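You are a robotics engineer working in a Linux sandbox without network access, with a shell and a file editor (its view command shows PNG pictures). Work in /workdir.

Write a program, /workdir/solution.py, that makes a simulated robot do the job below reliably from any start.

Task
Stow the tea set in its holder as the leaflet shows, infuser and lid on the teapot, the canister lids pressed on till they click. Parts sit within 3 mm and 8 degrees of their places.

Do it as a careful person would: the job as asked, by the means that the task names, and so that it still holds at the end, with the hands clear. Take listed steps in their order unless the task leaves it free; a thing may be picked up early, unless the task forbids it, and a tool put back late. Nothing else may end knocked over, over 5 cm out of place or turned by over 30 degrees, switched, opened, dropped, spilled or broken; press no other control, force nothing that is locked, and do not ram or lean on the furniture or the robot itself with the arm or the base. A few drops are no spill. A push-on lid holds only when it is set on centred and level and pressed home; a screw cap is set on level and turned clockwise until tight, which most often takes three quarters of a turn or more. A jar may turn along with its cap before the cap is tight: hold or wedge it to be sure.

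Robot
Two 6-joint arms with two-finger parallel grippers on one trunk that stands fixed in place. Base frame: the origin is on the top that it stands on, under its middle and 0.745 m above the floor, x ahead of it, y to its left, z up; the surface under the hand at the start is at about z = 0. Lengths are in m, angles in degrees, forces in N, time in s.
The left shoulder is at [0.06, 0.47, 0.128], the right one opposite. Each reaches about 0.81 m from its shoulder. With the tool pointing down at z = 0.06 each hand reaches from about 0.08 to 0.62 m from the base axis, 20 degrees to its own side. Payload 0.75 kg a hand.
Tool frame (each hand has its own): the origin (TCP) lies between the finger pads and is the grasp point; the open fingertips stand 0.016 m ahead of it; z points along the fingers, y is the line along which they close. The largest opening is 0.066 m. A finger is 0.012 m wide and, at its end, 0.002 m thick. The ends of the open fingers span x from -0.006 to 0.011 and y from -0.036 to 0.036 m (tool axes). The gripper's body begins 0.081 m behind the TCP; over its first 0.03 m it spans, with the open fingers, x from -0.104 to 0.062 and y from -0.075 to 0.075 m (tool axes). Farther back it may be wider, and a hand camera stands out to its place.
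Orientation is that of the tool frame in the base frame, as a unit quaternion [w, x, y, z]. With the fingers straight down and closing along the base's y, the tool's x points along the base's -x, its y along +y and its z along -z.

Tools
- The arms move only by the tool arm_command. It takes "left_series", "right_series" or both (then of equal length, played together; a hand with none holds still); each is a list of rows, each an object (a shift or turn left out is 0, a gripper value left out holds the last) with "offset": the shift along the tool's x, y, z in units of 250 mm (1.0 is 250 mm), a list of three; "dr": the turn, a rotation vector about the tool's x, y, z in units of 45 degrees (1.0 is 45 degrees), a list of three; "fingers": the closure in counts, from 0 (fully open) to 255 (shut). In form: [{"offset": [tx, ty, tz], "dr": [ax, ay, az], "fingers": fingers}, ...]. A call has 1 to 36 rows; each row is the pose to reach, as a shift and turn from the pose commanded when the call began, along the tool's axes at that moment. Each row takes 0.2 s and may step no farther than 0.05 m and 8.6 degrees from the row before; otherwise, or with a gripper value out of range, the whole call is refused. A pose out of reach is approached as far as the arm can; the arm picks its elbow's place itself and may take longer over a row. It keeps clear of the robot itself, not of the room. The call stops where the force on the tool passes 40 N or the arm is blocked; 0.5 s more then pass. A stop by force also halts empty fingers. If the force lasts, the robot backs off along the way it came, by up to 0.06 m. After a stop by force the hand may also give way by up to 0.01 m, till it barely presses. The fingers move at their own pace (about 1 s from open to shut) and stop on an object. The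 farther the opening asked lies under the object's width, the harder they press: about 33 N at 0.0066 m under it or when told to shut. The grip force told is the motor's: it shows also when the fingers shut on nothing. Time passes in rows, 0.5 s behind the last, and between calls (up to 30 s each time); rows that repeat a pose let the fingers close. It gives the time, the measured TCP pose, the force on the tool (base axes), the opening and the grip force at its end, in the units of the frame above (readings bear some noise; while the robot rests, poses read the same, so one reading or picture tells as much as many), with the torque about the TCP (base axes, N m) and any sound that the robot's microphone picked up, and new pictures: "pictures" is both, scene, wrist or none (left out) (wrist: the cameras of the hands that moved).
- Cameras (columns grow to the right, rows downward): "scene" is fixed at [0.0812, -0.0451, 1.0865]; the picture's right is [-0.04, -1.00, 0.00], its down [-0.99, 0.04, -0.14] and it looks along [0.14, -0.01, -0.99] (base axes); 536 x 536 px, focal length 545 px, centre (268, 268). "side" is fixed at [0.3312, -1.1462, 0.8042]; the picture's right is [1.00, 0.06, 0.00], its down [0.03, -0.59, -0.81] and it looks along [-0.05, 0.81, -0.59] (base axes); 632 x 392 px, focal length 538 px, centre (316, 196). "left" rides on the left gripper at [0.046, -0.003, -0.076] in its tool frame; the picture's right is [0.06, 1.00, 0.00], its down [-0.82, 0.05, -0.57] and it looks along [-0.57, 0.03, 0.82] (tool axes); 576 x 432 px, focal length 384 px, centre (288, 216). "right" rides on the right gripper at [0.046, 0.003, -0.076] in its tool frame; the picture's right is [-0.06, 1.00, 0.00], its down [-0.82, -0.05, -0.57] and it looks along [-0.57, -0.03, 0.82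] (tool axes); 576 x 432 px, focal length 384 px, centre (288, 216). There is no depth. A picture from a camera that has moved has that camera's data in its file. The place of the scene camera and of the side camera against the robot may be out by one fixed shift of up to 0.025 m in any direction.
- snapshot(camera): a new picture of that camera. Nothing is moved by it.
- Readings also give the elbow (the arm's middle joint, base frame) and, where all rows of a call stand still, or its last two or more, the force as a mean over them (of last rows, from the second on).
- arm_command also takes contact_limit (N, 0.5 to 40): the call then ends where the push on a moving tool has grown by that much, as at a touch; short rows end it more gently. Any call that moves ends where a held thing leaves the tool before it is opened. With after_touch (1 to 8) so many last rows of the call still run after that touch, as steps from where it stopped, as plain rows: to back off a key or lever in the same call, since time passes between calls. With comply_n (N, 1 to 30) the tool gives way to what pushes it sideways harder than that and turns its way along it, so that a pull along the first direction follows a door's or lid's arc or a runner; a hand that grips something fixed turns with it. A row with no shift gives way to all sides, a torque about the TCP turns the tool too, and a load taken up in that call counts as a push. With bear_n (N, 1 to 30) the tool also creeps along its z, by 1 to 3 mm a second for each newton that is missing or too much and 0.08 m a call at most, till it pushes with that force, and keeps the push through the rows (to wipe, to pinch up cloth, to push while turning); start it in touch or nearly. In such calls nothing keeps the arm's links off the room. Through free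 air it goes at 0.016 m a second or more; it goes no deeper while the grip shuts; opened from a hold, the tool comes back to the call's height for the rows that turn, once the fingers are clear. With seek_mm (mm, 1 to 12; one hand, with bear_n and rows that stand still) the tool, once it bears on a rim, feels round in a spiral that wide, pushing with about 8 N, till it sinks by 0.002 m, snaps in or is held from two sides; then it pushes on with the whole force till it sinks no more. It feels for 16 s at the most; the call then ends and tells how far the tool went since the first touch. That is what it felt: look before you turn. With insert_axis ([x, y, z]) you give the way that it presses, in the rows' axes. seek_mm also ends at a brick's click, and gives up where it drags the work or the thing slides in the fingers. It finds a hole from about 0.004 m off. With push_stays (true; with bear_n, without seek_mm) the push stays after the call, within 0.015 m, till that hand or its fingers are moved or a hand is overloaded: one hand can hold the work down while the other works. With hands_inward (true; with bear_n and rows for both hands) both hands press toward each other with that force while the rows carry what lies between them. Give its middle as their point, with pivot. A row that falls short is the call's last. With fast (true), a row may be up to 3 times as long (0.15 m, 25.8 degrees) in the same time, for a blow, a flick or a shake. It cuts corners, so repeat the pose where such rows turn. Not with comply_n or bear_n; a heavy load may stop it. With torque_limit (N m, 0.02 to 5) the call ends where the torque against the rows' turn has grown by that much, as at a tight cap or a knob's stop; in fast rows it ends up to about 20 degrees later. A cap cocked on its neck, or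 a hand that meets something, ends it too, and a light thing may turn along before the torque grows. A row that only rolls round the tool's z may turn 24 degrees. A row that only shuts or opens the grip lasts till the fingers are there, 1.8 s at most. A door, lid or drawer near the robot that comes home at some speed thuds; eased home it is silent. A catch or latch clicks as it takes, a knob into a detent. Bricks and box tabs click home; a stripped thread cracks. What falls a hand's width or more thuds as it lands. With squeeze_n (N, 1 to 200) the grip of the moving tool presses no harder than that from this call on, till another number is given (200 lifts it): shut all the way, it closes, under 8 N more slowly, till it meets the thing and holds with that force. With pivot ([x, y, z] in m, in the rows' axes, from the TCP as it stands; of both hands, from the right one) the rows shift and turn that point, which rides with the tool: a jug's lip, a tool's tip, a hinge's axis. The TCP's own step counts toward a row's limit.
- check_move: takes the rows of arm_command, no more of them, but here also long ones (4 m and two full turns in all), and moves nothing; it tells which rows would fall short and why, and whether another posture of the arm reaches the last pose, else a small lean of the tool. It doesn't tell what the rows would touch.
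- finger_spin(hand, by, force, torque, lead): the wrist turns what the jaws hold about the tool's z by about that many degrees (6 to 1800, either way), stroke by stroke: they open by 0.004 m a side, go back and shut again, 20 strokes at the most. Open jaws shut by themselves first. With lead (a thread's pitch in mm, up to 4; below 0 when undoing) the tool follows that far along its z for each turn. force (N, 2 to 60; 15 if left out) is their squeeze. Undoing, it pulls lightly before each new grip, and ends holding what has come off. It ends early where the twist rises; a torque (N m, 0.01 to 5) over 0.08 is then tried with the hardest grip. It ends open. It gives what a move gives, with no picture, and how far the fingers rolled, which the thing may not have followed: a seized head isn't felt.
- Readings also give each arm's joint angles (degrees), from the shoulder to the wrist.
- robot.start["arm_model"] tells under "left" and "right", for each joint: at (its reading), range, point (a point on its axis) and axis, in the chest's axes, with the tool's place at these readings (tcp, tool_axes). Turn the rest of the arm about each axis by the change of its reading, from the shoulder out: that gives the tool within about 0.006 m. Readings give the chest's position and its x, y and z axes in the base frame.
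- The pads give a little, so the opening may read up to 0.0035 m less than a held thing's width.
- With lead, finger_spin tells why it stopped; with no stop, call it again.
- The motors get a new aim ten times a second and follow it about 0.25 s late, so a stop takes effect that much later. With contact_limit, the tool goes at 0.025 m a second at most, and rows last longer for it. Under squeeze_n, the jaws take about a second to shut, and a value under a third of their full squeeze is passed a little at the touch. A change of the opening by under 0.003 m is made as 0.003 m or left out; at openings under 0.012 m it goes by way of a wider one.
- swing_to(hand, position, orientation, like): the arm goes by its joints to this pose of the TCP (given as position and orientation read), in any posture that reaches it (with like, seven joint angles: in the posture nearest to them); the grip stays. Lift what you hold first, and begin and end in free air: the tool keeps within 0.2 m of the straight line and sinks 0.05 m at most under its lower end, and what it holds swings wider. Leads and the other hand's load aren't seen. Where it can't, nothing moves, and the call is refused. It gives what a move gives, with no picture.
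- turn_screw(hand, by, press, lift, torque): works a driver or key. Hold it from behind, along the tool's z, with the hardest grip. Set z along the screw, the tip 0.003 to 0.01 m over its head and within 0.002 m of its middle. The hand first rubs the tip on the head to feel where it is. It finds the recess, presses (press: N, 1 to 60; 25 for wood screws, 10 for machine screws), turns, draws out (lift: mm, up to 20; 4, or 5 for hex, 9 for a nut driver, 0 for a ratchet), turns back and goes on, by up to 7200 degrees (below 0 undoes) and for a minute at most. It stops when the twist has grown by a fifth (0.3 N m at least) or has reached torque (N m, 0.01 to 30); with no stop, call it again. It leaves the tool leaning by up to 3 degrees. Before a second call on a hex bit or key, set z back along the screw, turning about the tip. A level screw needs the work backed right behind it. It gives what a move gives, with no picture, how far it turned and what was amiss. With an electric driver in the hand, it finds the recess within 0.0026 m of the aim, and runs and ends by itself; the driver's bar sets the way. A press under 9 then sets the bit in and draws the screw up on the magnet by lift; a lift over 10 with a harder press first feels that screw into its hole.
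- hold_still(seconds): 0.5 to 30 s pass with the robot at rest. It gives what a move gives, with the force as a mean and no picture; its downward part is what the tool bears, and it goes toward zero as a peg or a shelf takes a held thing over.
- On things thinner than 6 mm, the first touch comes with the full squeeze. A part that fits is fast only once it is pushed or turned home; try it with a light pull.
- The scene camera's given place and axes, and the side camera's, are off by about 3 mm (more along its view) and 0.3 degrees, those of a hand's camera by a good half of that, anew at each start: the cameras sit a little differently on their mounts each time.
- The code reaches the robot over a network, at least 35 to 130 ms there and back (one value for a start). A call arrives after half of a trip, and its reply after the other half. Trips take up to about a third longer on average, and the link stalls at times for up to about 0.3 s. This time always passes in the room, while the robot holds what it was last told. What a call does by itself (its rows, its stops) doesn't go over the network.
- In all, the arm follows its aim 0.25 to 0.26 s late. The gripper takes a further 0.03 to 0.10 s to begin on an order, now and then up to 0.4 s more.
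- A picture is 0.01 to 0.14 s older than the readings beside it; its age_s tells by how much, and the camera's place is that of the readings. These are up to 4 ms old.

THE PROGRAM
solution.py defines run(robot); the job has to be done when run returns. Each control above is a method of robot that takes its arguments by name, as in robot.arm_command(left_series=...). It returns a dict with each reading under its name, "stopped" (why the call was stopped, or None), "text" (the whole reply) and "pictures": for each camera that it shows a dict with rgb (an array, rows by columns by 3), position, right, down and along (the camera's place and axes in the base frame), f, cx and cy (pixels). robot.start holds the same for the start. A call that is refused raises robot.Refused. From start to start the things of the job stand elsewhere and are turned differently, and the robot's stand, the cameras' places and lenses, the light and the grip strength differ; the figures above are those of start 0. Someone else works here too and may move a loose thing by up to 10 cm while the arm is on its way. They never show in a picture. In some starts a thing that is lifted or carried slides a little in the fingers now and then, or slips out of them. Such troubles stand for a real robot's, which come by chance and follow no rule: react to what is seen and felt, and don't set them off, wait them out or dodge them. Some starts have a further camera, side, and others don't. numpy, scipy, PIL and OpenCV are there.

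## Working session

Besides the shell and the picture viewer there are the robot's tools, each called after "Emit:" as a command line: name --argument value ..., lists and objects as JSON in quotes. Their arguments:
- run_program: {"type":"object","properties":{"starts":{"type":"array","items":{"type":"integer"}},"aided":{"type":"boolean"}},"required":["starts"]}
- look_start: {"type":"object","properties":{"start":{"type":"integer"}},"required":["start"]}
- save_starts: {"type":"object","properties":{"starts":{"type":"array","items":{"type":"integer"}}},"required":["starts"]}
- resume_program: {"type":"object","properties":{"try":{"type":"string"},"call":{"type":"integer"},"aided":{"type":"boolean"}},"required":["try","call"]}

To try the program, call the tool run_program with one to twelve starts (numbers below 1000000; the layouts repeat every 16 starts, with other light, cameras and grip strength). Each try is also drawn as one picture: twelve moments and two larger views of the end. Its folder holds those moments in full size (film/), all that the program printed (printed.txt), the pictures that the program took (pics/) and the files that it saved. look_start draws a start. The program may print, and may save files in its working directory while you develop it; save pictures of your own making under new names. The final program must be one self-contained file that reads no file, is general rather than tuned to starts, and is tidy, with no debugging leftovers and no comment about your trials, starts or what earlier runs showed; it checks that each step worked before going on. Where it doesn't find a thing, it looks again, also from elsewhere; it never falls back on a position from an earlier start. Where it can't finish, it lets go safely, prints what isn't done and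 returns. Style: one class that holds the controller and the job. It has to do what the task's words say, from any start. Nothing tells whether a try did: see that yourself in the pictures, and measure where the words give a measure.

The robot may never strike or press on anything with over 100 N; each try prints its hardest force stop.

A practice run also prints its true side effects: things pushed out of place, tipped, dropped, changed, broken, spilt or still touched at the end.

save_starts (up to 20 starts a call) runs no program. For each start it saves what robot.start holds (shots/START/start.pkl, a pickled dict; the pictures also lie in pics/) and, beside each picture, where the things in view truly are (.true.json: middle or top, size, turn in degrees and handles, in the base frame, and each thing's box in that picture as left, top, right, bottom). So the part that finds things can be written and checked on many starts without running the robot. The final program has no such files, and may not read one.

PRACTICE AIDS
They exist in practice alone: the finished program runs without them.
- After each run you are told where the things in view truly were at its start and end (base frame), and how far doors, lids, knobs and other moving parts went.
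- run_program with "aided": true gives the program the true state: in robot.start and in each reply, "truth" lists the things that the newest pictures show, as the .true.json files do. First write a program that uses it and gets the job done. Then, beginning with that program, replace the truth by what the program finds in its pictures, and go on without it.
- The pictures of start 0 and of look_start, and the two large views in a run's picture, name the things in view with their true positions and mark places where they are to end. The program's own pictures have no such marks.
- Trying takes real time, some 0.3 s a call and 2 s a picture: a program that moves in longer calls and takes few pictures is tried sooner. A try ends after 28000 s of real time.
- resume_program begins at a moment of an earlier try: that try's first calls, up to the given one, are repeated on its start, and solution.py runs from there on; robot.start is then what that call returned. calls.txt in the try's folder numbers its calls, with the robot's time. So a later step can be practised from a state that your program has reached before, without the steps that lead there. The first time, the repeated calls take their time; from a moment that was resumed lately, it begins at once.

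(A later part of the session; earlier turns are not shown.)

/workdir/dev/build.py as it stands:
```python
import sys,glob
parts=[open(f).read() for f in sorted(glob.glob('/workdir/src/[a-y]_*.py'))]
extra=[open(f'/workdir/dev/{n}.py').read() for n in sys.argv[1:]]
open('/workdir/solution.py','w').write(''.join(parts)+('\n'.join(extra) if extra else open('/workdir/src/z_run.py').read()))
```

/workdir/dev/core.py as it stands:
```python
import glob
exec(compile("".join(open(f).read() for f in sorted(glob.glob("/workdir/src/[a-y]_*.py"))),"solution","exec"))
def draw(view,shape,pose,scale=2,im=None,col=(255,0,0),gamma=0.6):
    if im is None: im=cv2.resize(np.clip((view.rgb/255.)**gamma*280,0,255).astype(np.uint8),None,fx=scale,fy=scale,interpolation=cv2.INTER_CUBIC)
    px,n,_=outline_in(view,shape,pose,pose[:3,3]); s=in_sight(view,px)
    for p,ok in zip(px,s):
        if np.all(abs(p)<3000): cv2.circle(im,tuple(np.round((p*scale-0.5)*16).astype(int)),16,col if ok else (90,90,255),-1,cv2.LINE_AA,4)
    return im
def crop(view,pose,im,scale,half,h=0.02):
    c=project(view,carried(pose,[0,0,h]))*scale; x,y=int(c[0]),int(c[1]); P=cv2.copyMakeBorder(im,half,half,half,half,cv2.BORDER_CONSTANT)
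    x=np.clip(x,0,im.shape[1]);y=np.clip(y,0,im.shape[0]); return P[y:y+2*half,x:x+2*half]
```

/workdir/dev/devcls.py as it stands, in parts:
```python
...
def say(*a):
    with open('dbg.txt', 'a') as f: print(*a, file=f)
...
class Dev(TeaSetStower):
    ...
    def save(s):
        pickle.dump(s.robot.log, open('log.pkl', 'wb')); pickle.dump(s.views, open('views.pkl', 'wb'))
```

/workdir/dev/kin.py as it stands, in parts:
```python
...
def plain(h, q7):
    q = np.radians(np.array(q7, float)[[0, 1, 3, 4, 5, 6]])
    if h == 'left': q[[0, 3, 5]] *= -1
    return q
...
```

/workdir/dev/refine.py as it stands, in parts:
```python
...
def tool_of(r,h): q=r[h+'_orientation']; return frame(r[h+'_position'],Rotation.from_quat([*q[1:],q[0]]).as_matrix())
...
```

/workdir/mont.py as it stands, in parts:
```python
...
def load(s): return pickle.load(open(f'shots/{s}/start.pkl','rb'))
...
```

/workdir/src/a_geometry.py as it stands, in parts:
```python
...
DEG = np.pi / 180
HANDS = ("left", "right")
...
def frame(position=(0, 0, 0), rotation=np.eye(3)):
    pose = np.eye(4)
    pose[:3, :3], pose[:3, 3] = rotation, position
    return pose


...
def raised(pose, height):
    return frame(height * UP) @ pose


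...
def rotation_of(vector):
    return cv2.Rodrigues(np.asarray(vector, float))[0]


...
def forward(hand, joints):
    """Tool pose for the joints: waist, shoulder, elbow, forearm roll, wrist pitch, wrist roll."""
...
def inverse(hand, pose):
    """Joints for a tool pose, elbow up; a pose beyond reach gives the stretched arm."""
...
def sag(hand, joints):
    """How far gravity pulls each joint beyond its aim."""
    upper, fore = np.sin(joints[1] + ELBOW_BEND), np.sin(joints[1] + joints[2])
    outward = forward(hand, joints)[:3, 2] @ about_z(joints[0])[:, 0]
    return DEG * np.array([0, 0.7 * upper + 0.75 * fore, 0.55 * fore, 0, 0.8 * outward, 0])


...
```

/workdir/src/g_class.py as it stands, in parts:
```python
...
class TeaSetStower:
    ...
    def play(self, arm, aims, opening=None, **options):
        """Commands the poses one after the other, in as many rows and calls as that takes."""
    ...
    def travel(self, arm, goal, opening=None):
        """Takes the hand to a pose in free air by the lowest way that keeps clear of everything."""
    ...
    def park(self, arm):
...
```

View /workdir/start0/pics/000_scene.png

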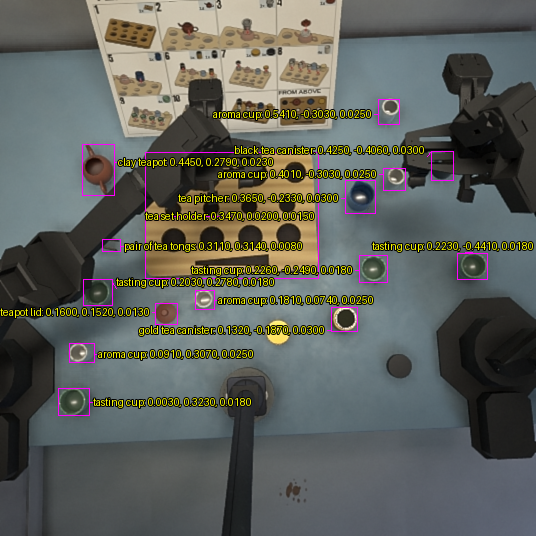

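View /workdir/start0/pics/000_side.png

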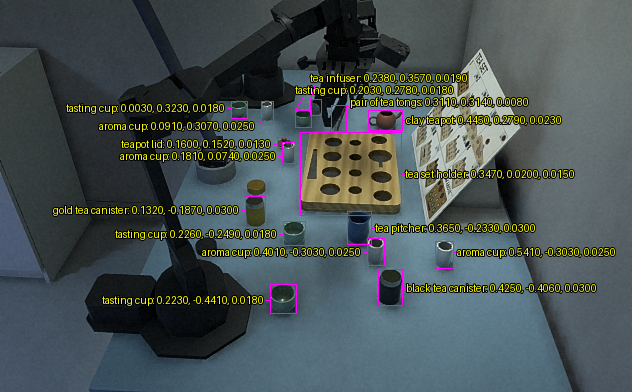

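```bash
cd /workdir/dev; cat > an1.py <<'E'
from refine import *
import sys
def series(path):
    log=pickle.load(open(path,'rb'))
    aim={h:tool_of(log[0][2],h) for h in HANDS}; out=[]
    q={h:inverse(h,aim[h]) for h in HANDS}
    for n,(name,kw,r) in enumerate(log):
        if name=='swing_to':
            w,x,y,z=kw['orientation']; aim[kw['hand']]=frame(kw['position'],Rotation.from_quat([x,y,z,w]).as_matrix())
        if name=='arm_command':
            for h in HANDS:
                if h+'_series' in kw:
                    a0=aim[h]; A=[a0@frame(np.array(row['offset'])*0.25,rotation_of(np.array(row['dr'])*45*DEG)) for row in kw[h+'_series']]
                    aim[h]=A[-1]
                    out.append(dict(n=n,h=h,a0=inverse(h,a0),A=np.array([inverse(h,a) for a in A]),q0=q[h],q1=inverse(h,tool_of(r,h)),t=r['time'],r=r,kw=kw))
        if 'left_position' in r: q={h:inverse(h,tool_of(r,h)) for h in HANDS}
    return out
if __name__=='__main__':
    for s in series(sys.argv[1]):
        if s['n']<int(sys.argv[2]) or s['n']>int(sys.argv[3]): continue
        print(s['n'],s['h'][0],len(s['A']),'da',(s['A'][-1]-s['a0'])/DEG,'dq',(s['q1']-s['q0'])/DEG,'e',(s['A'][-1]-s['q1']+sag(s['h'],s['q1']))/DEG)
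E
python an1.py ../runs/009_start13/log.pkl 36 125
```

```text
36 l 12 da [-18.79  22.8    3.58  -9.74 -20.33 -65.29] dq [-18.57  22.43   2.97  -9.55 -20.43 -64.78] e [-0.37  0.61  0.51 -0.1   0.08 -0.4 ]
38 l 8 da [ 2.46  5.42  4.33 -0.14 -9.07  4.54] dq [ 1.81  5.07  4.76 -0.01 -9.2   3.64] e [ 0.28  0.97  0.04 -0.22  0.2   0.51]
40 l 7 da [ 9.86 -5.75 -6.82  1.78 11.84  9.64] dq [ 9.87 -4.07 -6.49  1.5  11.99  9.63] e [ 0.28 -0.71 -0.25  0.06  0.02  0.51]
42 l 8 da [ 1.78  7.37  4.46 -0.01 -9.13  4.44] dq [ 1.77  6.13  3.5   0.09 -8.67  4.5 ] e [ 0.29  0.56  0.69 -0.04 -0.45  0.45]
44 l 2 da [ 0.    0.    0.   -0.51 -0.46  0.  ] dq [ 0.01  0.14  0.1  -0.34 -0.39  0.01] e [ 0.27  0.42  0.59 -0.21 -0.52  0.44]
45 l 3 da [-0.58 -1.4  -1.29  0.66  0.39  0.3 ] dq [-0.26 -0.19 -0.43  0.62  0.01  0.12] e [-0.05 -0.78 -0.27 -0.17 -0.13  0.63]
46 l 8 da [-0.45  3.76  5.19 -1.03 -6.38  0.52] dq [-0.32  2.19  4.68 -1.1  -6.63  0.61] e [-0.19  0.77  0.2  -0.09  0.12  0.53]
47 l 1 da [0. 0. 0. 0. 0. 0.] dq [-0.07  0.02 -0.02  0.12  0.06  0.21] e [-0.12  0.75  0.22 -0.21  0.05  0.33]
48 l 6 da [-0.01 -3.46 -2.8   0.56  4.09 -1.44] dq [ 0.03 -1.93 -1.93  0.41  3.82 -1.08] e [-0.15 -0.77 -0.63 -0.06  0.32 -0.03]
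49 l 28 da [-53.38 -11.04 -23.56  17.04  33.68 109.56] dq [-53.15 -11.3  -23.48  16.61  33.84 109.21] e [-0.38 -0.58 -0.66  0.37  0.17  0.31]
51 r 20 da [ 68.71  11.21  10.77  -9.99 -65.1   15.98] dq [ 66.37  10.29  10.19  -9.4  -64.44  16.47] e [ 2.38  1.11  0.49 -0.61 -0.16 -0.52]
53 r 6 da [  0.48   2.12   6.89  -5.18 -11.63   5.3 ] dq [  3.     2.67   6.78  -5.46 -11.58   4.92] e [-0.15  0.57  0.59 -0.33 -0.19 -0.13]
55 r 20 da [-69.12 -13.25 -17.66  15.1   76.7  -21.2 ] dq [-69.09 -12.56 -16.42  14.89  75.77 -21.3 ] e [-0.18 -0.24 -0.64 -0.12  0.15 -0.04]
56 l 30 da [  21.22   33.86  -18.94  -18.48  -21.23 -159.66] dq [  21.33   33.89  -19.8   -18.43  -20.34 -159.5 ] e [ 0.16  0.18  0.42  0.07 -0.75 -0.3 ]
58 l 6 da [ 0.02 -2.02  5.01 -0.78 -4.12  1.35] dq [ 0.   -0.45  4.47 -0.47 -4.32  0.81] e [ 0.18 -1.4   0.95 -0.24 -0.55  0.25]
60 l 3 da [-0.67 -0.99  1.06  0.88 -1.49  0.51] dq [-0.13 -1.13  1.45  0.64 -1.77  0.41] e [-0.36 -1.26  0.57 -0.01 -0.24  0.34]
61 l 2 da [-0.   -0.    0.   -0.55 -0.08 -0.  ] dq [-0.03 -0.29  0.54 -0.44 -0.7   0.06] e [-0.32 -0.97  0.03 -0.11  0.38  0.28]
62 l 2 da [ 0.    0.   -0.    0.65  0.28 -0.  ] dq [-0.    0.05 -0.16  0.4   0.46 -0.06] e [-0.32 -1.02  0.18  0.13  0.2   0.35]
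63 l 2 da [ 0.   -0.    0.   -0.43 -0.37 -0.  ] dq [ 0.01  0.   -0.06 -0.04 -0.05  0.02] e [-0.33 -1.02  0.24 -0.25 -0.12  0.33]
64 l 6 da [ 0.    1.72  1.16 -0.06 -1.55  0.27] dq [-0.    0.09  1.29 -0.17 -1.69  0.22] e [-0.33  0.6   0.11 -0.14  0.02  0.37]
65 l 8 da [ 0.    0.84  1.77 -0.11 -2.57  0.46] dq [-0.06  0.52  1.69  0.01 -2.6   0.34] e [-0.27  0.92  0.19 -0.26  0.06  0.49]
66 l 1 da [0. 0. 0. 0. 0. 0.] dq [ 0.12  0.15 -0.35 -0.23 -0.32  0.14] e [-0.39  0.77  0.54 -0.02  0.39  0.35]
67 l 7 da [ 1.09 -3.44 -3.52  0.5   4.88 -1.05] dq [ 0.35 -1.57 -2.89  0.52  5.43 -0.32] e [ 0.36 -1.1  -0.09 -0.05 -0.17 -0.37]
68 l 8 da [ -1.8   -0.09 -10.75  -0.39  10.78  -3.42] dq [ -1.16  -1.94 -10.07  -0.37  10.12  -3.7 ] e [-0.28  0.73 -0.77 -0.06  0.51 -0.09]
70 l 17 da [ 11.57 -41.15  71.8   10.09 -25.22  95.49] dq [ 10.99 -40.44  70.52   9.91 -24.67  95.1 ] e [ 0.3  -0.45  0.46  0.11 -0.12  0.29]
72 l 6 da [ 0.35  4.92  2.68 -0.43 -6.21  0.13] dq [ 0.37  3.85  2.66 -0.27 -6.16  0.01] e [ 0.28  0.62  0.44 -0.05 -0.17  0.41]
74 l 6 da [-0.56  1.86  1.57  0.5  -3.68  0.09] dq [-0.11  1.89  1.55  0.63 -3.67  0.24] e [-0.17  0.58  0.45 -0.17 -0.18  0.27]
75 l 1 da [ 0. -0.  0.  0.  0.  0.] dq [-0.04  0.04  0.09  0.01 -0.13  0.09] e [-0.12  0.55  0.35 -0.18 -0.05  0.17]
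76 l 6 da [-0.01 -3.94 -3.17 -0.36  5.    0.05] dq [ 0.02 -2.66 -2.61 -0.13  5.15  0.17] e [-0.15 -0.73 -0.18 -0.41 -0.2   0.06]
77 l 18 da [-26.93   6.2  -46.69   0.01  41.47  68.15] dq [-26.78   4.78 -46.03  -0.42  40.92  67.78] e [-0.3   0.83 -0.78  0.03  0.36  0.43]
79 r 20 da [ 68.94  11.17  10.82  -9.99 -65.14  15.71] dq [ 66.36  10.37  10.51  -9.98 -64.41  16.94] e [ 2.52  0.92  0.25 -0.1  -0.13 -1.13]
81 r 6 da [  0.35   2.09   6.83  -5.08 -11.59   5.29] dq [  2.56   2.44   6.54  -4.39 -11.75   3.56] e [ 0.31  0.56  0.52 -0.79  0.06  0.6 ]
83 r 20 da [-69.26 -13.2  -17.65  15.04  76.74 -20.92] dq [-68.71 -12.91 -16.02  14.29  75.83 -19.95] e [-0.24  0.14 -1.1  -0.03  0.39 -0.37]
84 l 17 da [ 14.21  40.83 -37.93  -2.47  -3.07 -76.23] dq [ 13.67  41.47 -38.29  -2.29  -2.54 -76.32] e [ 0.36  0.5  -0.09 -0.14 -0.4  -0.24]
86 l 6 da [-0.61 -2.68  6.34  0.95 -4.7   0.96] dq [-0.1  -1.15  5.73  0.93 -4.87  0.56] e [-0.15 -1.03  0.52 -0.12 -0.22  0.16]
88 l 3 da [ 0.56  1.46 -2.03 -0.71  1.01 -1.15] dq [ 0.26  0.25 -2.06 -1.01  1.27 -0.56] e [ 0.15  0.18  0.54  0.18 -0.47 -0.43]
89 l 3 da [-0.74 -1.34  2.    0.96 -0.61  1.01] dq [-0.3  -0.34  2.67  0.91 -1.59  0.14] e [-0.29 -0.82 -0.14  0.24  0.49  0.43]
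90 l 3 da [ 0.6   1.56 -2.65 -0.61  1.32  0.07] dq [ 0.    0.44 -3.13 -0.04  2.27  0.4 ] e [ 0.3   0.29  0.34 -0.33 -0.45  0.1 ]
91 l 3 da [ 0.08 -1.44  2.45 -0.23 -1.3  -1.13] dq [ 0.03 -0.01  1.99 -0.37 -1.52 -0.89] e [ 0.34 -1.13  0.8  -0.2  -0.23 -0.14]
92 l 6 da [ 0.   -0.14  1.35  0.   -1.22  0.84] dq [ 0.02 -0.05  1.11 -0.   -1.06  0.01] e [ 0.32 -1.22  1.05 -0.19 -0.39  0.68]
93 l 9 da [ 0.    1.21  4.9   0.   -4.83  0.16] dq [ 0.09 -0.44  4.69 -0.15 -4.72  0.42] e [ 0.23  0.43  1.25 -0.05 -0.49  0.42]
94 l 7 da [ -0.01   1.08 -11.58  -0.02   9.69  -1.14] dq [  0.     1.09 -10.44  -0.04   9.2   -0.42] e [ 0.22  0.42  0.11 -0.03  0.   -0.3 ]
96 l 6 da [-0.57 -1.35  3.66  0.58 -2.03  1.33] dq [-0.16 -0.11  3.48  0.67 -1.96  0.71] e [-0.19 -0.81  0.3  -0.12 -0.09  0.32]
98 l 3 da [ 0.72 -0.02 -1.48 -1.01 -0.08 -0.9 ] dq [ 0.24 -0.22 -1.36 -1.    0.27 -0.2 ] e [ 0.3  -0.62  0.17 -0.14 -0.42 -0.38]
99 l 3 da [-0.55  1.47  1.85  0.64 -0.34  0.9 ] dq [-0.05  0.4   1.01  0.49 -0.38 -0.01] e [-0.2   0.45  1.01  0.02 -0.4   0.52]
100 l 3 da [ 0.01 -1.48 -1.14 -0.51  0.2   0.1 ] dq [-0.01 -0.02 -1.43 -0.29  0.78  0.44] e [-0.18 -1.01  1.3  -0.2  -0.96  0.18]
101 l 3 da [ 0.54 -0.18  2.27  0.45 -0.92 -1.13] dq [-0.04 -0.34  3.16  0.34 -1.99 -0.86] e [ 0.4  -0.85  0.41 -0.09  0.1  -0.09]
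102 l 3 da [ 0.   -0.04  0.4   0.   -0.36  0.01] dq [ 0.12  0.05 -0.12 -0.1   0.01  0.  ] e [ 0.29 -0.94  0.93  0.01 -0.27 -0.08]
103 l 10 da [ 0.    1.13  5.31  0.   -5.16  0.98] dq [ 0.07 -0.6   5.25  0.   -4.91  0.5 ] e [ 0.22  0.78  0.98  0.01 -0.51  0.39]
104 l 7 da [ -0.01   1.18 -11.78  -0.35   9.79  -1.13] dq [ -0.     1.55 -11.37  -0.1    9.76  -0.45] e [ 0.22  0.4   0.57 -0.25 -0.48 -0.29]
106 l 6 da [-0.79 -1.6   4.05  0.66 -2.77  1.13] dq [-0.3  -0.14  3.78  0.4  -3.17  0.58] e [-0.27 -1.05  0.85  0.02 -0.09  0.26]
108 l 3 da [ 0.56 -0.55  0.27  0.   -0.36 -1.  ] dq [ 0.01 -0.51  0.53  0.06 -0.37 -0.6 ] e [ 0.28 -1.09  0.58 -0.05 -0.07 -0.15]
109 l 3 da [ 0.03 -0.04 -1.25 -0.39  0.01  1.19] dq [-0.03 -0.17 -1.25 -0.13  0.43  0.37] e [ 0.34 -0.96  0.58 -0.31 -0.48  0.68]
110 l 3 da [ 0.06  1.4   1.97  0.4  -0.41  0.03] dq [ 0.11  0.25  2.25  0.06 -0.92  0.56] e [0.29 0.19 0.31 0.03 0.01 0.15]
111 l 3 da [-0.56 -1.4  -2.25  0.01  0.67 -1.33] dq [-0.01 -0.04 -3.05  0.05  1.56 -0.7 ] e [-0.26 -1.17  1.11 -0.01 -0.87 -0.48]
112 l 8 da [ 0.   -0.69  5.83  0.01 -4.33  0.92] dq [ 0.01 -0.99  6.69 -0.12 -5.24  0.3 ] e [-0.27 -0.87  0.25  0.12  0.04  0.13]
113 l 8 da [ 0.    1.33  3.31 -0.   -3.36  0.1 ] dq [-0.09 -0.2   2.84  0.32 -2.99  0.08] e [-0.17  0.65  0.72 -0.19 -0.32  0.16]
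114 l 7 da [ -0.01   1.07 -11.56  -0.01   9.68  -1.04] dq [ -0.     1.7  -11.82  -0.19  10.01  -0.44] e [-0.18  0.03  0.97 -0.02 -0.66 -0.44]
116 l 6 da [ 0.59 -2.94  6.82 -0.51 -4.22  1.05] dq [ 0.17 -1.79  7.02 -0.49 -4.58  0.18] e [ 0.25 -1.13  0.78 -0.04 -0.31  0.43]
118 l 3 da [-0.55  1.52 -2.2   0.42  0.81  0.08] dq [ 0.02  0.7  -2.3   0.33  0.73  0.19] e [-0.32 -0.3   0.88  0.05 -0.22  0.31]
119 l 2 da [ 0.   -0.    0.   -0.68  0.76 -0.  ] dq [-0.15 -0.08  0.63 -0.59  0.56  0.02] e [-0.17 -0.22  0.25 -0.03 -0.04  0.29]
120 l 2 da [ 0.   -0.    0.    0.92 -0.54 -0.  ] dq [-0.    0.04 -0.18  0.88 -0.04  0.06] e [-0.16 -0.26  0.43  0.01 -0.54  0.23]
121 l 2 da [-0.    0.    0.   -0.61 -0.17 -0.  ] dq [ 0.04 -0.15 -0.8  -0.55  0.27  0.11] e [-0.21 -0.11  1.23 -0.06 -0.97  0.11]
122 l 7 da [ 0.   -1.71  4.65  0.01 -3.23  0.12] dq [-0.05 -0.66  5.1   0.09 -3.87  0.07] e [-0.15 -1.16  0.78 -0.14 -0.33  0.16]
123 l 8 da [ 0.    1.35  3.53 -0.   -3.6   0.12] dq [ 0.03 -0.29  3.35 -0.1  -3.37  0.01] e [-0.18  0.48  0.96 -0.04 -0.55  0.27]
124 l 7 da [ -0.01   0.87 -11.24  -0.02   9.55  -1.14] dq [ -0.05   0.73 -10.11   0.07   9.03  -0.71] e [-0.14  0.62 -0.18 -0.13 -0.02 -0.15]
```

```bash
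cd /workdir/dev; cat kin.py; cat > an2.py <<'E'
from an1 import *
S=series('../runs/009_start13/log.pkl')
for s in S:
    if s['n']<56 or s['n']>124 or s['h']!='left': continue
    r=s['r']; print(s['n'],r['left_position'],r['left_orientation'],r['left_joint angles'],s['q1']/DEG, r['left_elbow'])
E
python an2.py | head -30
```

```text
import numpy as np
from scipy.spatial.transform import Rotation as Rot
L1, L2, L3, BEND = float(np.hypot(0.3, 0.06)), 0.3, 0.1997, float(np.arctan2(0.06, 0.3))
SH = {'left': np.array([0.06, 0.47, 0.128]), 'right': np.array([0.06, -0.47, 0.128])}
LIM = np.radians([[-175, 175], [-104, 70], [2, 178], [-175, 175], [-105, 126], [-175, 175]])
def Ry(a): c, s = np.cos(a), np.sin(a); return np.array([[c, 0, s], [0, 1, 0], [-s, 0, c]])
def Rz(a): c, s = np.cos(a), np.sin(a); return np.array([[c, -s, 0], [s, c, 0], [0, 0, 1]])
def plain(h, q7):
    q = np.radians(np.array(q7, float)[[0, 1, 3, 4, 5, 6]])
    if h == 'left': q[[0, 3, 5]] *= -1
    return q
def fk(h, q):
    A = Rz(q[0]); F = A @ Ry(q[1] + q[2])
    w = SH[h] + L1 * (A @ Ry(q[1] + BEND))[:, 2] + L2 * F[:, 2]
    R = F @ Rz(q[3]) @ Ry(q[4]) @ Rz(q[5])
    return w + L3 * R[:, 2], R
def ik(h, p, R):
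    w = np.asarray(p) - L3 * R[:, 2] - SH[h]
    d = np.linalg.norm(w); c = (d * d - L1 * L1 - L2 * L2) / (2 * L1 * L2)
    if abs(c) > 1: return None
    e = np.arccos(c); a = np.arctan2(w[1], w[0])
    s = np.arctan2(np.hypot(w[0], w[1]), w[2]) - np.arctan2(L2 * np.sin(e), L1 + L2 * np.cos(e))
    M = (Rz(a) @ Ry(s + e)).T @ R
    return np.array([a, s - BEND, e + BEND, np.arctan2(M[1, 2], M[0, 2]), np.arccos(np.clip(M[2, 2], -1, 1)), np.arctan2(M[2, 1], -M[2, 0])])
def ok(q, m=0.05): return q is not None and np.all(q > LIM[:, 0] + m) and np.all(q < LIM[:, 1] - m) and q[2] > BEND + 0.2
56 [0.4382, 0.0524, 0.0802] [-0.051, -0.415, 0.908, -0.042] [45.3, 45.1, 0.0, 48.7, 7.2, 83.7, 93.8] [-45.31  45.07  48.61  -7.18  83.85 -93.82] [0.2389, 0.289, 0.2978]
58 [0.4357, 0.0531, 0.0615] [-0.053, -0.413, 0.908, -0.046] [45.3, 44.7, 0.0, 52.9, 7.7, 79.6, 93.0] [-45.3   44.61  53.08  -7.65  79.53 -93.01] [0.2379, 0.29, 0.299]
60 [0.4374, 0.0529, 0.0649] [-0.043, -0.409, 0.91, -0.056] [45.4, 43.5, 0.0, 54.5, 7.1, 77.7, 92.6] [-45.43  43.48  54.53  -7.01  77.76 -92.6 ] [0.2349, 0.2919, 0.3039]
61 [0.4365, 0.0513, 0.0652] [-0.045, -0.409, 0.909, -0.061] [45.5, 43.4, 0.0, 54.8, 7.5, 77.2, 92.5] [-45.47  43.19  55.07  -7.45  77.05 -92.54] [0.2349, 0.2919, 0.3051]
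62 [0.4367, 0.0529, 0.0653] [-0.043, -0.409, 0.91, -0.057] [45.5, 43.3, 0.0, 54.8, 7.1, 77.5, 92.5] [-45.47  43.23  54.91  -7.05  77.51 -92.61] [0.2349, 0.2919, 0.3051]
63 [0.437, 0.0526, 0.0656] [-0.043, -0.409, 0.91, -0.058] [45.5, 43.3, 0.0, 54.8, 7.1, 77.4, 92.5] [-45.46  43.24  54.86  -7.1   77.46 -92.59] [0.2349, 0.2919, 0.3051]
64 [0.4369, 0.0521, 0.0582] [-0.043, -0.409, 0.91, -0.061] [45.5, 43.4, 0.0, 56.0, 7.2, 75.7, 92.3] [-45.46  43.33  56.15  -7.27  75.77 -92.37] [0.2349, 0.2919, 0.3051]
65 [0.4373, 0.0513, 0.0446] [-0.041, -0.408, 0.91, -0.064] [45.5, 44.0, 0.0, 57.6, 7.3, 73.2, 92.0] [-45.52  43.85  57.84  -7.26  73.16 -92.03] [0.236, 0.2911, 0.3029]
66 [0.4394, 0.0498, 0.0453] [-0.041, -0.408, 0.909, -0.069] [45.4, 44.0, 0.0, 57.6, 7.5, 72.7, 91.8] [-45.4   43.99  57.49  -7.5   72.85 -91.89] [0.2361, 0.2911, 0.302]
67 [0.4395, 0.0562, 0.0747] [-0.041, -0.408, 0.91, -0.06] [45.0, 42.5, 0.0, 54.5, 7.1, 78.3, 92.1] [-45.05  42.42  54.6   -6.98  78.28 -92.21] [0.2339, 0.2961, 0.3092]
68 [0.4305, 0.0466, 0.1465] [-0.042, -0.417, 0.905, -0.075] [46.2, 40.6, 0.0, 44.3, 7.3, 88.5, 95.9] [-46.21  40.49  44.53  -7.35  88.4  -95.91] [0.226, 0.2959, 0.3168]
70 [0.3392, 0.2827, 0.1012] [0.016, 0.305, 0.952, 0.016] [35.2, 0.1, 0.0, 114.9, -2.5, 63.8, 0.7] [-35.22   0.05 115.05   2.56  63.72  -0.8 ] [0.109, 0.4348, 0.428]
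72 [0.3418, 0.282, 0.0664] [0.012, 0.303, 0.953, 0.014] [34.8, 4.0, 0.0, 117.6, -2.2, 57.6, 0.6] [-34.85   3.9  117.71   2.3   57.57  -0.79] [0.126, 0.4238, 0.4229]
74 [0.3428, 0.2823, 0.0486] [0.015, 0.31, 0.951, 0.017] [35.0, 5.9, 0.0, 119.1, -2.9, 54.1, 0.6] [-34.96   5.8  119.26   2.92  53.9   -0.56] [0.134, 0.4179, 0.4201]
75 [0.3425, 0.2822, 0.048] [0.015, 0.311, 0.95, 0.017] [35.0, 5.9, 0.0, 119.2, -2.9, 53.9, 0.5] [-35.01   5.83 119.35   2.93  53.77  -0.46] [0.134, 0.4179, 0.4201]
76 [0.3439, 0.2815, 0.0751] [0.016, 0.31, 0.951, 0.017] [35.0, 3.2, 0.0, 116.7, -2.8, 59.0, 0.3] [-34.99   3.18 116.74   2.8   58.92  -0.3 ] [0.1229, 0.426, 0.4239]
77 [0.2565, 0.1212, 0.2763] [0.012, 0.902, 0.432, 0.021] [61.8, 8.1, 0.0, 70.6, -2.4, 99.9, -67.6] [-61.77   7.95  70.71   2.37  99.84  67.48] [0.108, 0.3809, 0.4169]
84 [0.4379, 0.0474, 0.1213] [0.007, 0.343, 0.939, -0.003] [48.2, 49.7, 0.0, 31.8, -0.1, 97.6, 8.0] [-48.22  49.51  32.1    0.08  97.52  -8.08] [0.238, 0.2708, 0.2771]
86 [0.4399, 0.0485, 0.1028] [0.013, 0.348, 0.937, 0.003] [48.3, 48.5, 0.0, 37.7, -1.0, 92.7, 7.4] [-48.32  48.36  37.83   1.    92.65  -7.52] [0.236, 0.2731, 0.2819]
88 [0.4404, 0.0466, 0.1111] [0.013, 0.342, 0.94, -0.007] [48.1, 48.8, 0.0, 35.5, -0.1, 94.1, 8.1] [-48.06  48.61  35.78  -0.01  93.92  -8.07] [0.237, 0.2731, 0.281]
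89 [0.4388, 0.0486, 0.1005] [0.011, 0.345, 0.938, 0.003] [48.4, 48.4, 0.0, 38.2, -0.9, 92.5, 7.9] [-48.36  48.26  38.45   0.9   92.34  -7.93] [0.235, 0.273, 0.2828]
90 [0.4397, 0.0474, 0.1125] [0.014, 0.348, 0.937, 0.001] [48.4, 48.8, 0.0, 35.3, -0.9, 94.6, 7.5] [-48.36  48.7   35.32   0.86  94.61  -7.53] [0.236, 0.2719, 0.281]
91 [0.4385, 0.0473, 0.1022] [0.009, 0.341, 0.94, 0.0] [48.3, 48.8, 0.0, 37.2, -0.5, 93.2, 8.3] [-48.33  48.69  37.31   0.49  93.09  -8.42] [0.236, 0.2719, 0.281]
92 [0.4388, 0.0473, 0.0969] [0.009, 0.341, 0.94, 0.0] [48.3, 48.7, 0.0, 38.4, -0.5, 92.0, 8.3] [-48.31  48.64  38.42   0.49  92.03  -8.41] [0.236, 0.2719, 0.281]
93 [0.4396, 0.047, 0.0767] [0.012, 0.344, 0.939, -0.003] [48.2, 48.4, 0.0, 42.8, -0.3, 87.5, 7.9] [-48.22  48.2   43.11   0.34  87.31  -7.99] [0.2358, 0.2729, 0.2831]
94 [0.4399, 0.0465, 0.1205] [0.013, 0.34, 0.94, -0.004] [48.2, 49.6, 0.0, 32.2, -0.3, 96.9, 8.4] [-48.21  49.29  32.67   0.31  96.51  -8.4 ] [0.2381, 0.2711, 0.2769]
96 [0.4383, 0.0494, 0.1035] [0.005, 0.347, 0.938, 0.007] [48.4, 49.4, 0.0, 35.8, -1.0, 94.7, 7.6] [-48.38  49.18  36.15   0.98  94.55  -7.69] [0.237, 0.2711, 0.2781]
98 [0.4396, 0.0463, 0.1128] [0.011, 0.344, 0.939, -0.006] [48.1, 49.2, 0.0, 34.4, 0.0, 95.1, 7.9] [-48.14  48.96  34.79  -0.01  94.82  -7.9 ] [0.238, 0.2719, 0.2789]
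99 [0.4393, 0.0485, 0.1035] [0.005, 0.344, 0.939, 0.002] [48.2, 49.4, 0.0, 35.8, -0.5, 94.4, 7.9] [-48.18  49.36  35.8    0.47  94.44  -7.9 ] [0.2379, 0.271, 0.2781]
100 [0.4395, 0.0466, 0.1112] [0.009, 0.348, 0.938, -0.003] [48.2, 49.4, 0.0, 34.2, -0.2, 95.3, 7.4] [-48.19  49.33  34.37   0.18  95.22  -7.46] [0.2379, 0.271, 0.2781]Exception ignored on flushing sys.stdout:
BrokenPipeError: [Errno 32] Broken pipe
```

```bash
cd /workdir; cat > dev/x_fric.py <<'E'

def run(robot):
    s = Dev(robot)
    try:
        for arm in s.arms.values(): s.park(arm)
        arm = s.arms['left']; rec = []
        def go(q, tag, rows=1):
            q0 = inverse('left', arm.aim)
            r = s.play(arm, [forward('left', q0 + (q - q0) * (k + 1) / rows) for k in range(rows)] + [forward('left', q)])
            rec.append((tag, q, arm.joints, r['left_joint angles'], arm.read, r['left_force']))
        for pi, q0 in enumerate(([-48, 40, 38, 0, 95, -8], [-50, 15, 85, 0, 75, -8])):
            q0 = np.array(q0) * DEG
            s.travel(arm, forward('left', q0)); go(q0, 'home')
            for j in range(6):
                e = np.eye(6)[j] * DEG
                for a in list(np.arange(1, 7)) + list(np.arange(5, -7, -1)) + list(np.arange(-5, 1)): go(q0 + e * a * 0.3, f'{pi} stair {j}')
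                for a in (1, -1, 1, -1, 1, -1, 0): go(q0 + e * a, f'{pi} jump {j}')
                for a in (1, -1, 1, -1, 0): go(q0 + e * a, f'{pi} ramp {j}', 6)
            for k in range(4):
                for h in (0.015, 0): go(inverse('left', raised(forward('left', q0), h)), f'{pi} updown', 4)
        pickle.dump(rec, open('rec.pkl', 'wb'))
    except Exception: say(traceback.format_exc()); print(traceback.format_exc())
    finally: s.save()
E
python dev/build.py devcls x_fric
```

```text
(no output)
```

Emit:
run_program --starts '[13]' --aided true

```text
start 13: the program ran to its end; ended at 562 s after 456 calls; force stops 0; side effects: none; picture: runs/010_start13/film.png
truly, at the start (base frame, m): tea set holder middle [0.357, 0.012, 0.015], turned -95.0 degrees; tasting cup middle [0.324, 0.378, 0.018], turned 160.0 degrees; aroma cup middle [0.084, 0.083, 0.025], turned 45.0 degrees; tasting cup middle [0.064, 0.306, 0.018], turned -174.0 degrees; aroma cup middle [0.099, -0.154, 0.025], turned -17.0 degrees; tasting cup middle [0.332, -0.229, 0.018], turned -71.0 degrees; aroma cup middle [0.469, -0.211, 0.025], turned -177.0 degrees; tasting cup middle [0.16, -0.071, 0.018], turned 16.0 degrees; aroma cup middle [0.186, -0.362, 0.025], turned 108.0 degrees; clay teapot middle [0.433, 0.27, 0.023], turned -108.0 degrees; tea infuser middle [0.339, 0.287, 0.019], turned -93.0 degrees; teapot lid middle [0.223, 0.394, 0.013], turned 24.0 degrees; tea pitcher middle [0.162, 0.032, 0.03], turned -163.0 degrees; black tea canister middle [0.128, -0.275, 0.03], turned -103.0 degrees; gold tea canister middle [0.532, -0.273, 0.03], turned 169.0 degrees; pair of tea tongs middle [0.154, 0.201, 0.008], turned 113.0 degrees
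truly, at the end (base frame, m): tea set holder middle [0.357, 0.012, 0.015], turned -95.0 degrees; tasting cup middle [0.324, 0.378, 0.018], turned 160.0 degrees; aroma cup middle [0.084, 0.083, 0.025], turned 45.0 degrees; tasting cup middle [0.064, 0.306, 0.018], turned -174.0 degrees; aroma cup middle [0.099, -0.154, 0.025], turned -17.0 degrees; tasting cup middle [0.332, -0.229, 0.018], turned -71.0 degrees; aroma cup middle [0.469, -0.211, 0.025], turned -177.0 degrees; tasting cup middle [0.16, -0.071, 0.018], turned 16.0 degrees; aroma cup middle [0.186, -0.362, 0.025], turned 108.0 degrees; clay teapot middle [0.433, 0.27, 0.023], turned -108.0 degrees; tea infuser middle [0.339, 0.287, 0.019], turned -93.0 degrees; teapot lid middle [0.223, 0.394, 0.013], turned 24.0 degrees; tea pitcher middle [0.162, 0.032, 0.03], turned -163.0 degrees; black tea canister middle [0.128, -0.275, 0.03], turned -103.0 degrees; gold tea canister middle [0.532, -0.273, 0.03], turned 169.0 degrees; pair of tea tongs middle [0.154, 0.201, 0.008], turned 113.0 degrees
```

```bash
cd /workdir/dev; cat > an3.py <<'E'
from refine import *
from kin import plain
import itertools
rec=pickle.load(open('../runs/010_start13/rec.pkl','rb'))
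for tag,g in itertools.groupby(rec,lambda r:r[0]):
    g=list(g)
    if tag=='home': q0=g[0][1]; print('home',(plain('left',g[0][3])-q0)/DEG); continue
    if 'updown' in tag:
        for r in g: print(tag,(r[4][:3,3]-forward('left',r[1])[:3,3])*1e3,(plain('left',r[3])-r[1])/DEG)
        continue
    j=int(tag[-1])
    print(tag,'aim',' '.join('%5.1f'%((r[1]-q0)[j]/DEG) for r in g))
    print(tag,'got',' '.join('%5.1f'%((plain('left',r[3])-q0)[j]/DEG) for r in g))
    o=np.array([(plain('left',r[3])-q0)/DEG for r in g]); print('    others ptp',np.ptp(o,axis=0))
E
python an3.py
```

```text
home [-0.2  0.4  0.4 -0.   0.  -0.2]
0 stair 0 aim   0.3   0.6   0.9   1.2   1.5   1.8   1.5   1.2   0.9   0.6   0.3   0.0  -0.3  -0.6  -0.9  -1.2  -1.5  -1.8  -1.5  -1.2  -0.9  -0.6  -0.3   0.0
0 stair 0 got   0.0   0.3   0.7   1.0   1.4   1.6   1.6   1.5   1.3   1.0   0.7   0.4   0.0  -0.3  -0.7  -0.8  -1.2  -1.4  -1.4  -1.4  -1.1  -0.9  -0.5  -0.4
    others ptp [3.  1.  1.5 0.4 1.  0.2]
0 jump 0 aim   1.0  -1.0   1.0  -1.0   1.0  -1.0   0.0
0 jump 0 got   0.9  -0.9   0.9  -0.9   1.1  -0.7   0.0
    others ptp [2.  0.1 1.2 0.2 0.9 0.1]
0 ramp 0 aim   1.0  -1.0   1.0  -1.0   0.0
0 ramp 0 got   0.8  -0.9   0.8  -0.7  -0.3
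    others ptp [1.7 0.1 1.  0.2 1.  0. ]
0 stair 1 aim   0.3   0.6   0.9   1.2   1.5   1.8   1.5   1.2   0.9   0.6   0.3   0.0  -0.3  -0.6  -0.9  -1.2  -1.5  -1.8  -1.5  -1.2  -0.9  -0.6  -0.3   0.0
0 stair 1 got   1.5   1.6   1.6   1.6   2.0   2.9   3.0   3.0   3.0   3.0   2.9   2.9   2.0   2.0   1.7   1.6   1.4   0.7   0.7   0.6   0.6   0.6   0.7   1.1
    others ptp [0.1 2.4 1.3 0.3 1.2 0. ]
0 jump 1 aim   1.0  -1.0   1.0  -1.0   1.0  -1.0   0.0
0 jump 1 got   1.9   1.9   2.0   1.8   2.1   1.8   1.8
    others ptp [0.  0.3 0.8 0.3 0.4 0. ]
0 ramp 1 aim   1.0  -1.0   1.0  -1.0   0.0
0 ramp 1 got   1.9   1.8   1.8   1.4   1.2
    others ptp [0.  0.7 0.6 0.1 0.8 0. ]
0 stair 2 aim   0.3   0.6   0.9   1.2   1.5   1.8   1.5   1.2   0.9   0.6   0.3   0.0  -0.3  -0.6  -0.9  -1.2  -1.5  -1.8  -1.5  -1.2  -0.9  -0.6  -0.3   0.0
0 stair 2 got   0.0   0.5   1.0   1.0   1.0   2.0   1.5   1.5   1.4   0.7   0.6   0.0  -0.3  -0.8  -0.8  -1.7  -1.4  -2.4  -1.9  -1.7  -1.3  -0.2  -0.9   0.0
    others ptp [0.1 0.3 4.4 0.2 1.  0. ]
0 jump 2 aim   1.0  -1.0   1.0  -1.0   1.0  -1.0   0.0
0 jump 2 got   0.6  -1.3   0.9  -0.1   1.6   0.0   0.7
    others ptp [0.  0.1 2.9 0.3 1.1 0. ]
0 ramp 2 aim   1.0  -1.0   1.0  -1.0   0.0
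0 ramp 2 got   1.2  -1.0   2.2  -0.6   0.2
    others ptp [0.  0.1 3.2 0.2 0.8 0. ]
0 stair 3 aim   0.3   0.6   0.9   1.2   1.5   1.8   1.5   1.2   0.9   0.6   0.3   0.0  -0.3  -0.6  -0.9  -1.2  -1.5  -1.8  -1.5  -1.2  -0.9  -0.6  -0.3   0.0
0 stair 3 got   0.3   0.3   0.7   1.0   1.4   1.6   1.5   1.5   1.0   0.9   0.3   0.3  -0.3  -0.3  -0.9  -0.9  -1.4  -1.4  -1.4  -1.1  -1.1  -0.7  -0.7  -0.3
    others ptp [0.  0.  0.6 3.  0.7 0. ]
0 jump 3 aim   1.0  -1.0   1.0  -1.0   1.0  -1.0   0.0
0 jump 3 got   0.7  -0.8   1.0  -0.7   0.7  -0.9  -0.2
    others ptp [0.  0.  0.3 1.9 0.5 0. ]
0 ramp 3 aim   1.0  -1.0   1.0  -1.0   0.0
0 ramp 3 got   0.8  -0.7   0.8  -0.8  -0.2
    others ptp [0.  0.1 1.3 1.6 0.8 0. ]
0 stair 4 aim   0.3   0.6   0.9   1.2   1.5   1.8   1.5   1.2   0.9   0.6   0.3   0.0  -0.3  -0.6  -0.9  -1.2  -1.5  -1.8  -1.5  -1.2  -0.9  -0.6  -0.3   0.0
0 stair 4 got   1.0   0.5   0.9   1.2   2.2   1.8   2.1   1.6   1.8   1.0   1.0   0.4  -0.5  -0.2  -1.1  -0.9  -1.7  -1.7  -1.7  -1.2  -0.9  -0.2  -0.5   0.1
    others ptp [0.  0.2 1.2 0.3 3.9 0. ]
0 jump 4 aim   1.0  -1.0   1.0  -1.0   1.0  -1.0   0.0
0 jump 4 got   0.9  -1.1   0.9  -0.8   1.4  -0.4  -0.1
    others ptp [0.  0.  0.5 0.3 2.5 0. ]
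0 ramp 4 aim   1.0  -1.0   1.0  -1.0   0.0
0 ramp 4 got   1.1  -0.5   1.0  -0.8  -0.2
    others ptp [0.  0.  0.7 0.3 1.9 0. ]
0 stair 5 aim   0.3   0.6   0.9   1.2   1.5   1.8   1.5   1.2   0.9   0.6   0.3   0.0  -0.3  -0.6  -0.9  -1.2  -1.5  -1.8  -1.5  -1.2  -0.9  -0.6  -0.3   0.0
0 stair 5 got   0.1   0.2   0.6   0.9   1.1   1.2   1.2   1.2   1.2   1.0   0.7   0.2   0.2  -0.3  -0.6  -0.8  -1.0  -1.5  -1.5  -1.5  -1.2  -1.2  -0.6  -0.5
    others ptp [0.  0.2 1.2 0.2 1.1 2.7]
0 jump 5 aim   1.0  -1.0   1.0  -1.0   1.0  -1.0   0.0
0 jump 5 got   0.6  -0.5   0.7  -0.6   0.7  -0.8  -0.4
    others ptp [0.  0.  0.3 0.2 0.4 1.5]
0 ramp 5 aim   1.0  -1.0   1.0  -1.0   0.0
0 ramp 5 got   0.3  -0.4   0.4  -0.6  -0.3
    others ptp [0.  0.1 0.1 0.3 0.2 1. ]
0 updown [ -0.33  -0.48 -12.21] [ 0.    1.28  0.   -0.1   0.32 -0.3 ]
0 updown [  0.57  -1.38 -24.01] [ 0.   2.5  0.1 -0.1  0.  -0.3]
0 updown [ -0.13  -0.48 -12.61] [ 0.    1.28  0.   -0.1   0.32 -0.3 ]
0 updown [  0.67  -1.68 -23.31] [ 0.   2.6 -0.4 -0.1  0.3 -0.3]
0 updown [ -0.63   0.02 -12.01] [ 0.    1.08  0.4  -0.1   0.12 -0.3 ]
0 updown [  1.07  -2.08 -23.81] [ 0.   2.8 -0.5 -0.1  0.3 -0.3]
0 updown [ -0.43  -0.18 -11.91] [ 0.    1.28 -0.1  -0.1   0.42 -0.3 ]
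0 updown [  0.27  -1.18 -23.11] [ 0.   2.4  0.1 -0.1  0.1 -0.3]
home [ 0.1  0.6  0.4  0.1 -0.4  0.2]
1 stair 0 aim   0.3   0.6   0.9   1.2   1.5   1.8   1.5   1.2   0.9   0.6   0.3   0.0  -0.3  -0.6  -0.9  -1.2  -1.5  -1.8  -1.5  -1.2  -0.9  -0.6  -0.3   0.0
1 stair 0 got   0.1   0.3   0.5   0.9   0.9   1.5   1.5   1.3   1.0   0.9   0.6   0.3   0.0  -0.2  -0.5  -0.9  -1.1  -1.5  -1.5  -1.5  -1.3  -1.0  -0.6  -0.3
    others ptp [3.  0.5 0.1 0.4 0.6 0.4]
1 jump 0 aim   1.0  -1.0   1.0  -1.0   1.0  -1.0   0.0
1 jump 0 got   0.7  -0.8   0.6  -0.8   0.7  -0.9  -0.6
    others ptp [1.6 0.  0.1 0.3 0.4 0.2]
1 ramp 0 aim   1.0  -1.0   1.0  -1.0   0.0
1 ramp 0 got   0.6  -0.6   0.6  -0.7  -0.4
    others ptp [1.3 0.  0.1 0.3 0.3 0.1]
1 stair 1 aim   0.3   0.6   0.9   1.2   1.5   1.8   1.5   1.2   0.9   0.6   0.3   0.0  -0.3  -0.6  -0.9  -1.2  -1.5  -1.8  -1.5  -1.2  -0.9  -0.6  -0.3   0.0
1 stair 1 got   1.1   1.2   1.7   2.1   2.3   2.8   2.8   2.8   2.8   2.8   2.3   2.1   1.9   1.7   1.2   0.8   0.5   0.5   0.4   0.4   0.4   0.4   0.4   0.7
    others ptp [0.1 2.4 0.3 0.4 0.7 0.2]
1 jump 1 aim   1.0  -1.0   1.0  -1.0   1.0  -1.0   0.0
1 jump 1 got   1.7   1.4   1.8   1.4   2.0   1.2   1.2
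    others ptp [0.1 0.8 0.2 0.3 0.6 0.2]
1 ramp 1 aim   1.0  -1.0   1.0  -1.0   0.0
1 ramp 1 got   1.6   1.0   2.0   1.2   1.2
    others ptp [0.  1.  0.1 0.4 0.4 0.3]
1 stair 2 aim   0.3   0.6   0.9   1.2   1.5   1.8   1.5   1.2   0.9   0.6   0.3   0.0  -0.3  -0.6  -0.9  -1.2  -1.5  -1.8  -1.5  -1.2  -0.9  -0.6  -0.3   0.0
1 stair 2 got   0.3   0.4   0.8   1.2   1.5   1.5   1.5   1.5   1.4   0.9   0.8   0.4   0.3  -0.1  -0.4  -0.8  -0.9  -1.3  -1.3  -1.3  -1.0  -0.6  -0.6  -0.2
    others ptp [0.  0.1 2.8 0.3 0.5 0. ]
1 jump 2 aim   1.0  -1.0   1.0  -1.0   1.0  -1.0   0.0
1 jump 2 got   0.8  -0.5   0.9  -0.5   1.1  -0.1   0.2
    others ptp [0.  0.  1.6 0.2 0.5 0. ]
1 ramp 2 aim   1.0  -1.0   1.0  -1.0   0.0
1 ramp 2 got   1.2  -0.6   0.8  -0.6  -0.1
    others ptp [0.  0.  1.8 0.  0.7 0. ]
1 stair 3 aim   0.3   0.6   0.9   1.2   1.5   1.8   1.5   1.2   0.9   0.6   0.3   0.0  -0.3  -0.6  -0.9  -1.2  -1.5  -1.8  -1.5  -1.2  -0.9  -0.6  -0.3   0.0
1 stair 3 got   0.2   0.5   0.9   1.2   1.3   1.6   1.6   1.4   1.4   0.7   0.7   0.2   0.2  -0.5  -0.5  -1.1  -1.1  -1.7  -1.7  -1.2  -1.2  -0.8  -0.5  -0.1
    others ptp [0.1 0.  0.2 3.3 0.5 0.1]
1 jump 3 aim   1.0  -1.0   1.0  -1.0   1.0  -1.0   0.0
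1 jump 3 got   0.9  -0.8   0.9  -0.7   1.1  -0.6   0.2
    others ptp [0.  0.1 0.  1.9 0.4 0.1]
1 ramp 3 aim   1.0  -1.0   1.0  -1.0   0.0
1 ramp 3 got   1.0  -0.8   0.8  -0.7  -0.1
    others ptp [0.  0.1 0.  1.8 0.1 0.1]
1 stair 4 aim   0.3   0.6   0.9   1.2   1.5   1.8   1.5   1.2   0.9   0.6   0.3   0.0  -0.3  -0.6  -0.9  -1.2  -1.5  -1.8  -1.5  -1.2  -0.9  -0.6  -0.3   0.0
1 stair 4 got   0.3   0.3   0.7   1.4   1.2   1.5   1.5   1.4   1.4   0.7   0.4   0.2  -0.1  -0.2  -1.0  -1.0  -1.2  -2.0  -1.8  -1.7  -1.0  -0.7  -0.7  -0.2
    others ptp [0.1 0.  0.2 0.3 3.5 0. ]
1 jump 4 aim   1.0  -1.0   1.0  -1.0   1.0  -1.0   0.0
1 jump 4 got   0.8  -0.8   1.0  -1.1   0.4  -0.9   0.0
    others ptp [0.  0.  0.1 0.4 2.1 0. ]
1 ramp 4 aim   1.0  -1.0   1.0  -1.0   0.0
1 ramp 4 got   0.9  -1.0   0.6  -0.9  -0.2
    others ptp [0.  0.  0.1 0.1 1.9 0. ]
1 stair 5 aim   0.3   0.6   0.9   1.2   1.5   1.8   1.5   1.2   0.9   0.6   0.3   0.0  -0.3  -0.6  -0.9  -1.2  -1.5  -1.8  -1.5  -1.2  -0.9  -0.6  -0.3   0.0
1 stair 5 got   0.0   0.0   0.0   0.9   1.2   1.5   1.5   1.5   1.3   1.2   0.5   0.5  -0.1  -0.2  -0.7  -1.0  -1.3  -1.5  -1.5  -1.5  -1.2  -1.1  -0.8  -0.5
    others ptp [0.1 0.  0.1 0.4 0.5 3. ]
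1 jump 5 aim   1.0  -1.0   1.0  -1.0   1.0  -1.0   0.0
1 jump 5 got   0.8  -0.5   0.7  -0.5   0.5  -0.7  -0.4
    others ptp [0.  0.  0.  0.2 0.3 1.5]
1 ramp 5 aim   1.0  -1.0   1.0  -1.0   0.0
1 ramp 5 got   0.5  -0.8   0.4  -0.5  -0.5
    others ptp [0.  0.  0.  0.2 0.4 1.3]
1 updown [ -0.46   0.83 -16.51] [-0.1   1.84  0.45  0.2  -0.1  -0.2 ]
1 updown [ 1.14 -0.67 -8.21] [-0.1  1.4 -0.5  0.2  0.3 -0.2]
1 updown [ -0.66   1.33 -17.11] [-0.1   1.84  0.65  0.2  -0.2  -0.2 ]
1 updown [ 0.54 -0.27 -9.71] [-0.1  1.4 -0.2  0.2  0.2 -0.2]
1 updown [ -1.06   1.43 -17.71] [-0.1   1.74  0.75  0.2  -0.2  -0.2 ]
1 updown [ 0.74 -0.27 -9.31] [-0.1  1.4 -0.2  0.2  0.2 -0.2]
1 updown [ -0.86   1.43 -16.91] [-0.1   1.74  0.55  0.2  -0.1  -0.2 ]
1 updown [ 0.84 -0.57 -9.51] [-0.1  1.3 -0.2  0.2  0.  -0.2]
```

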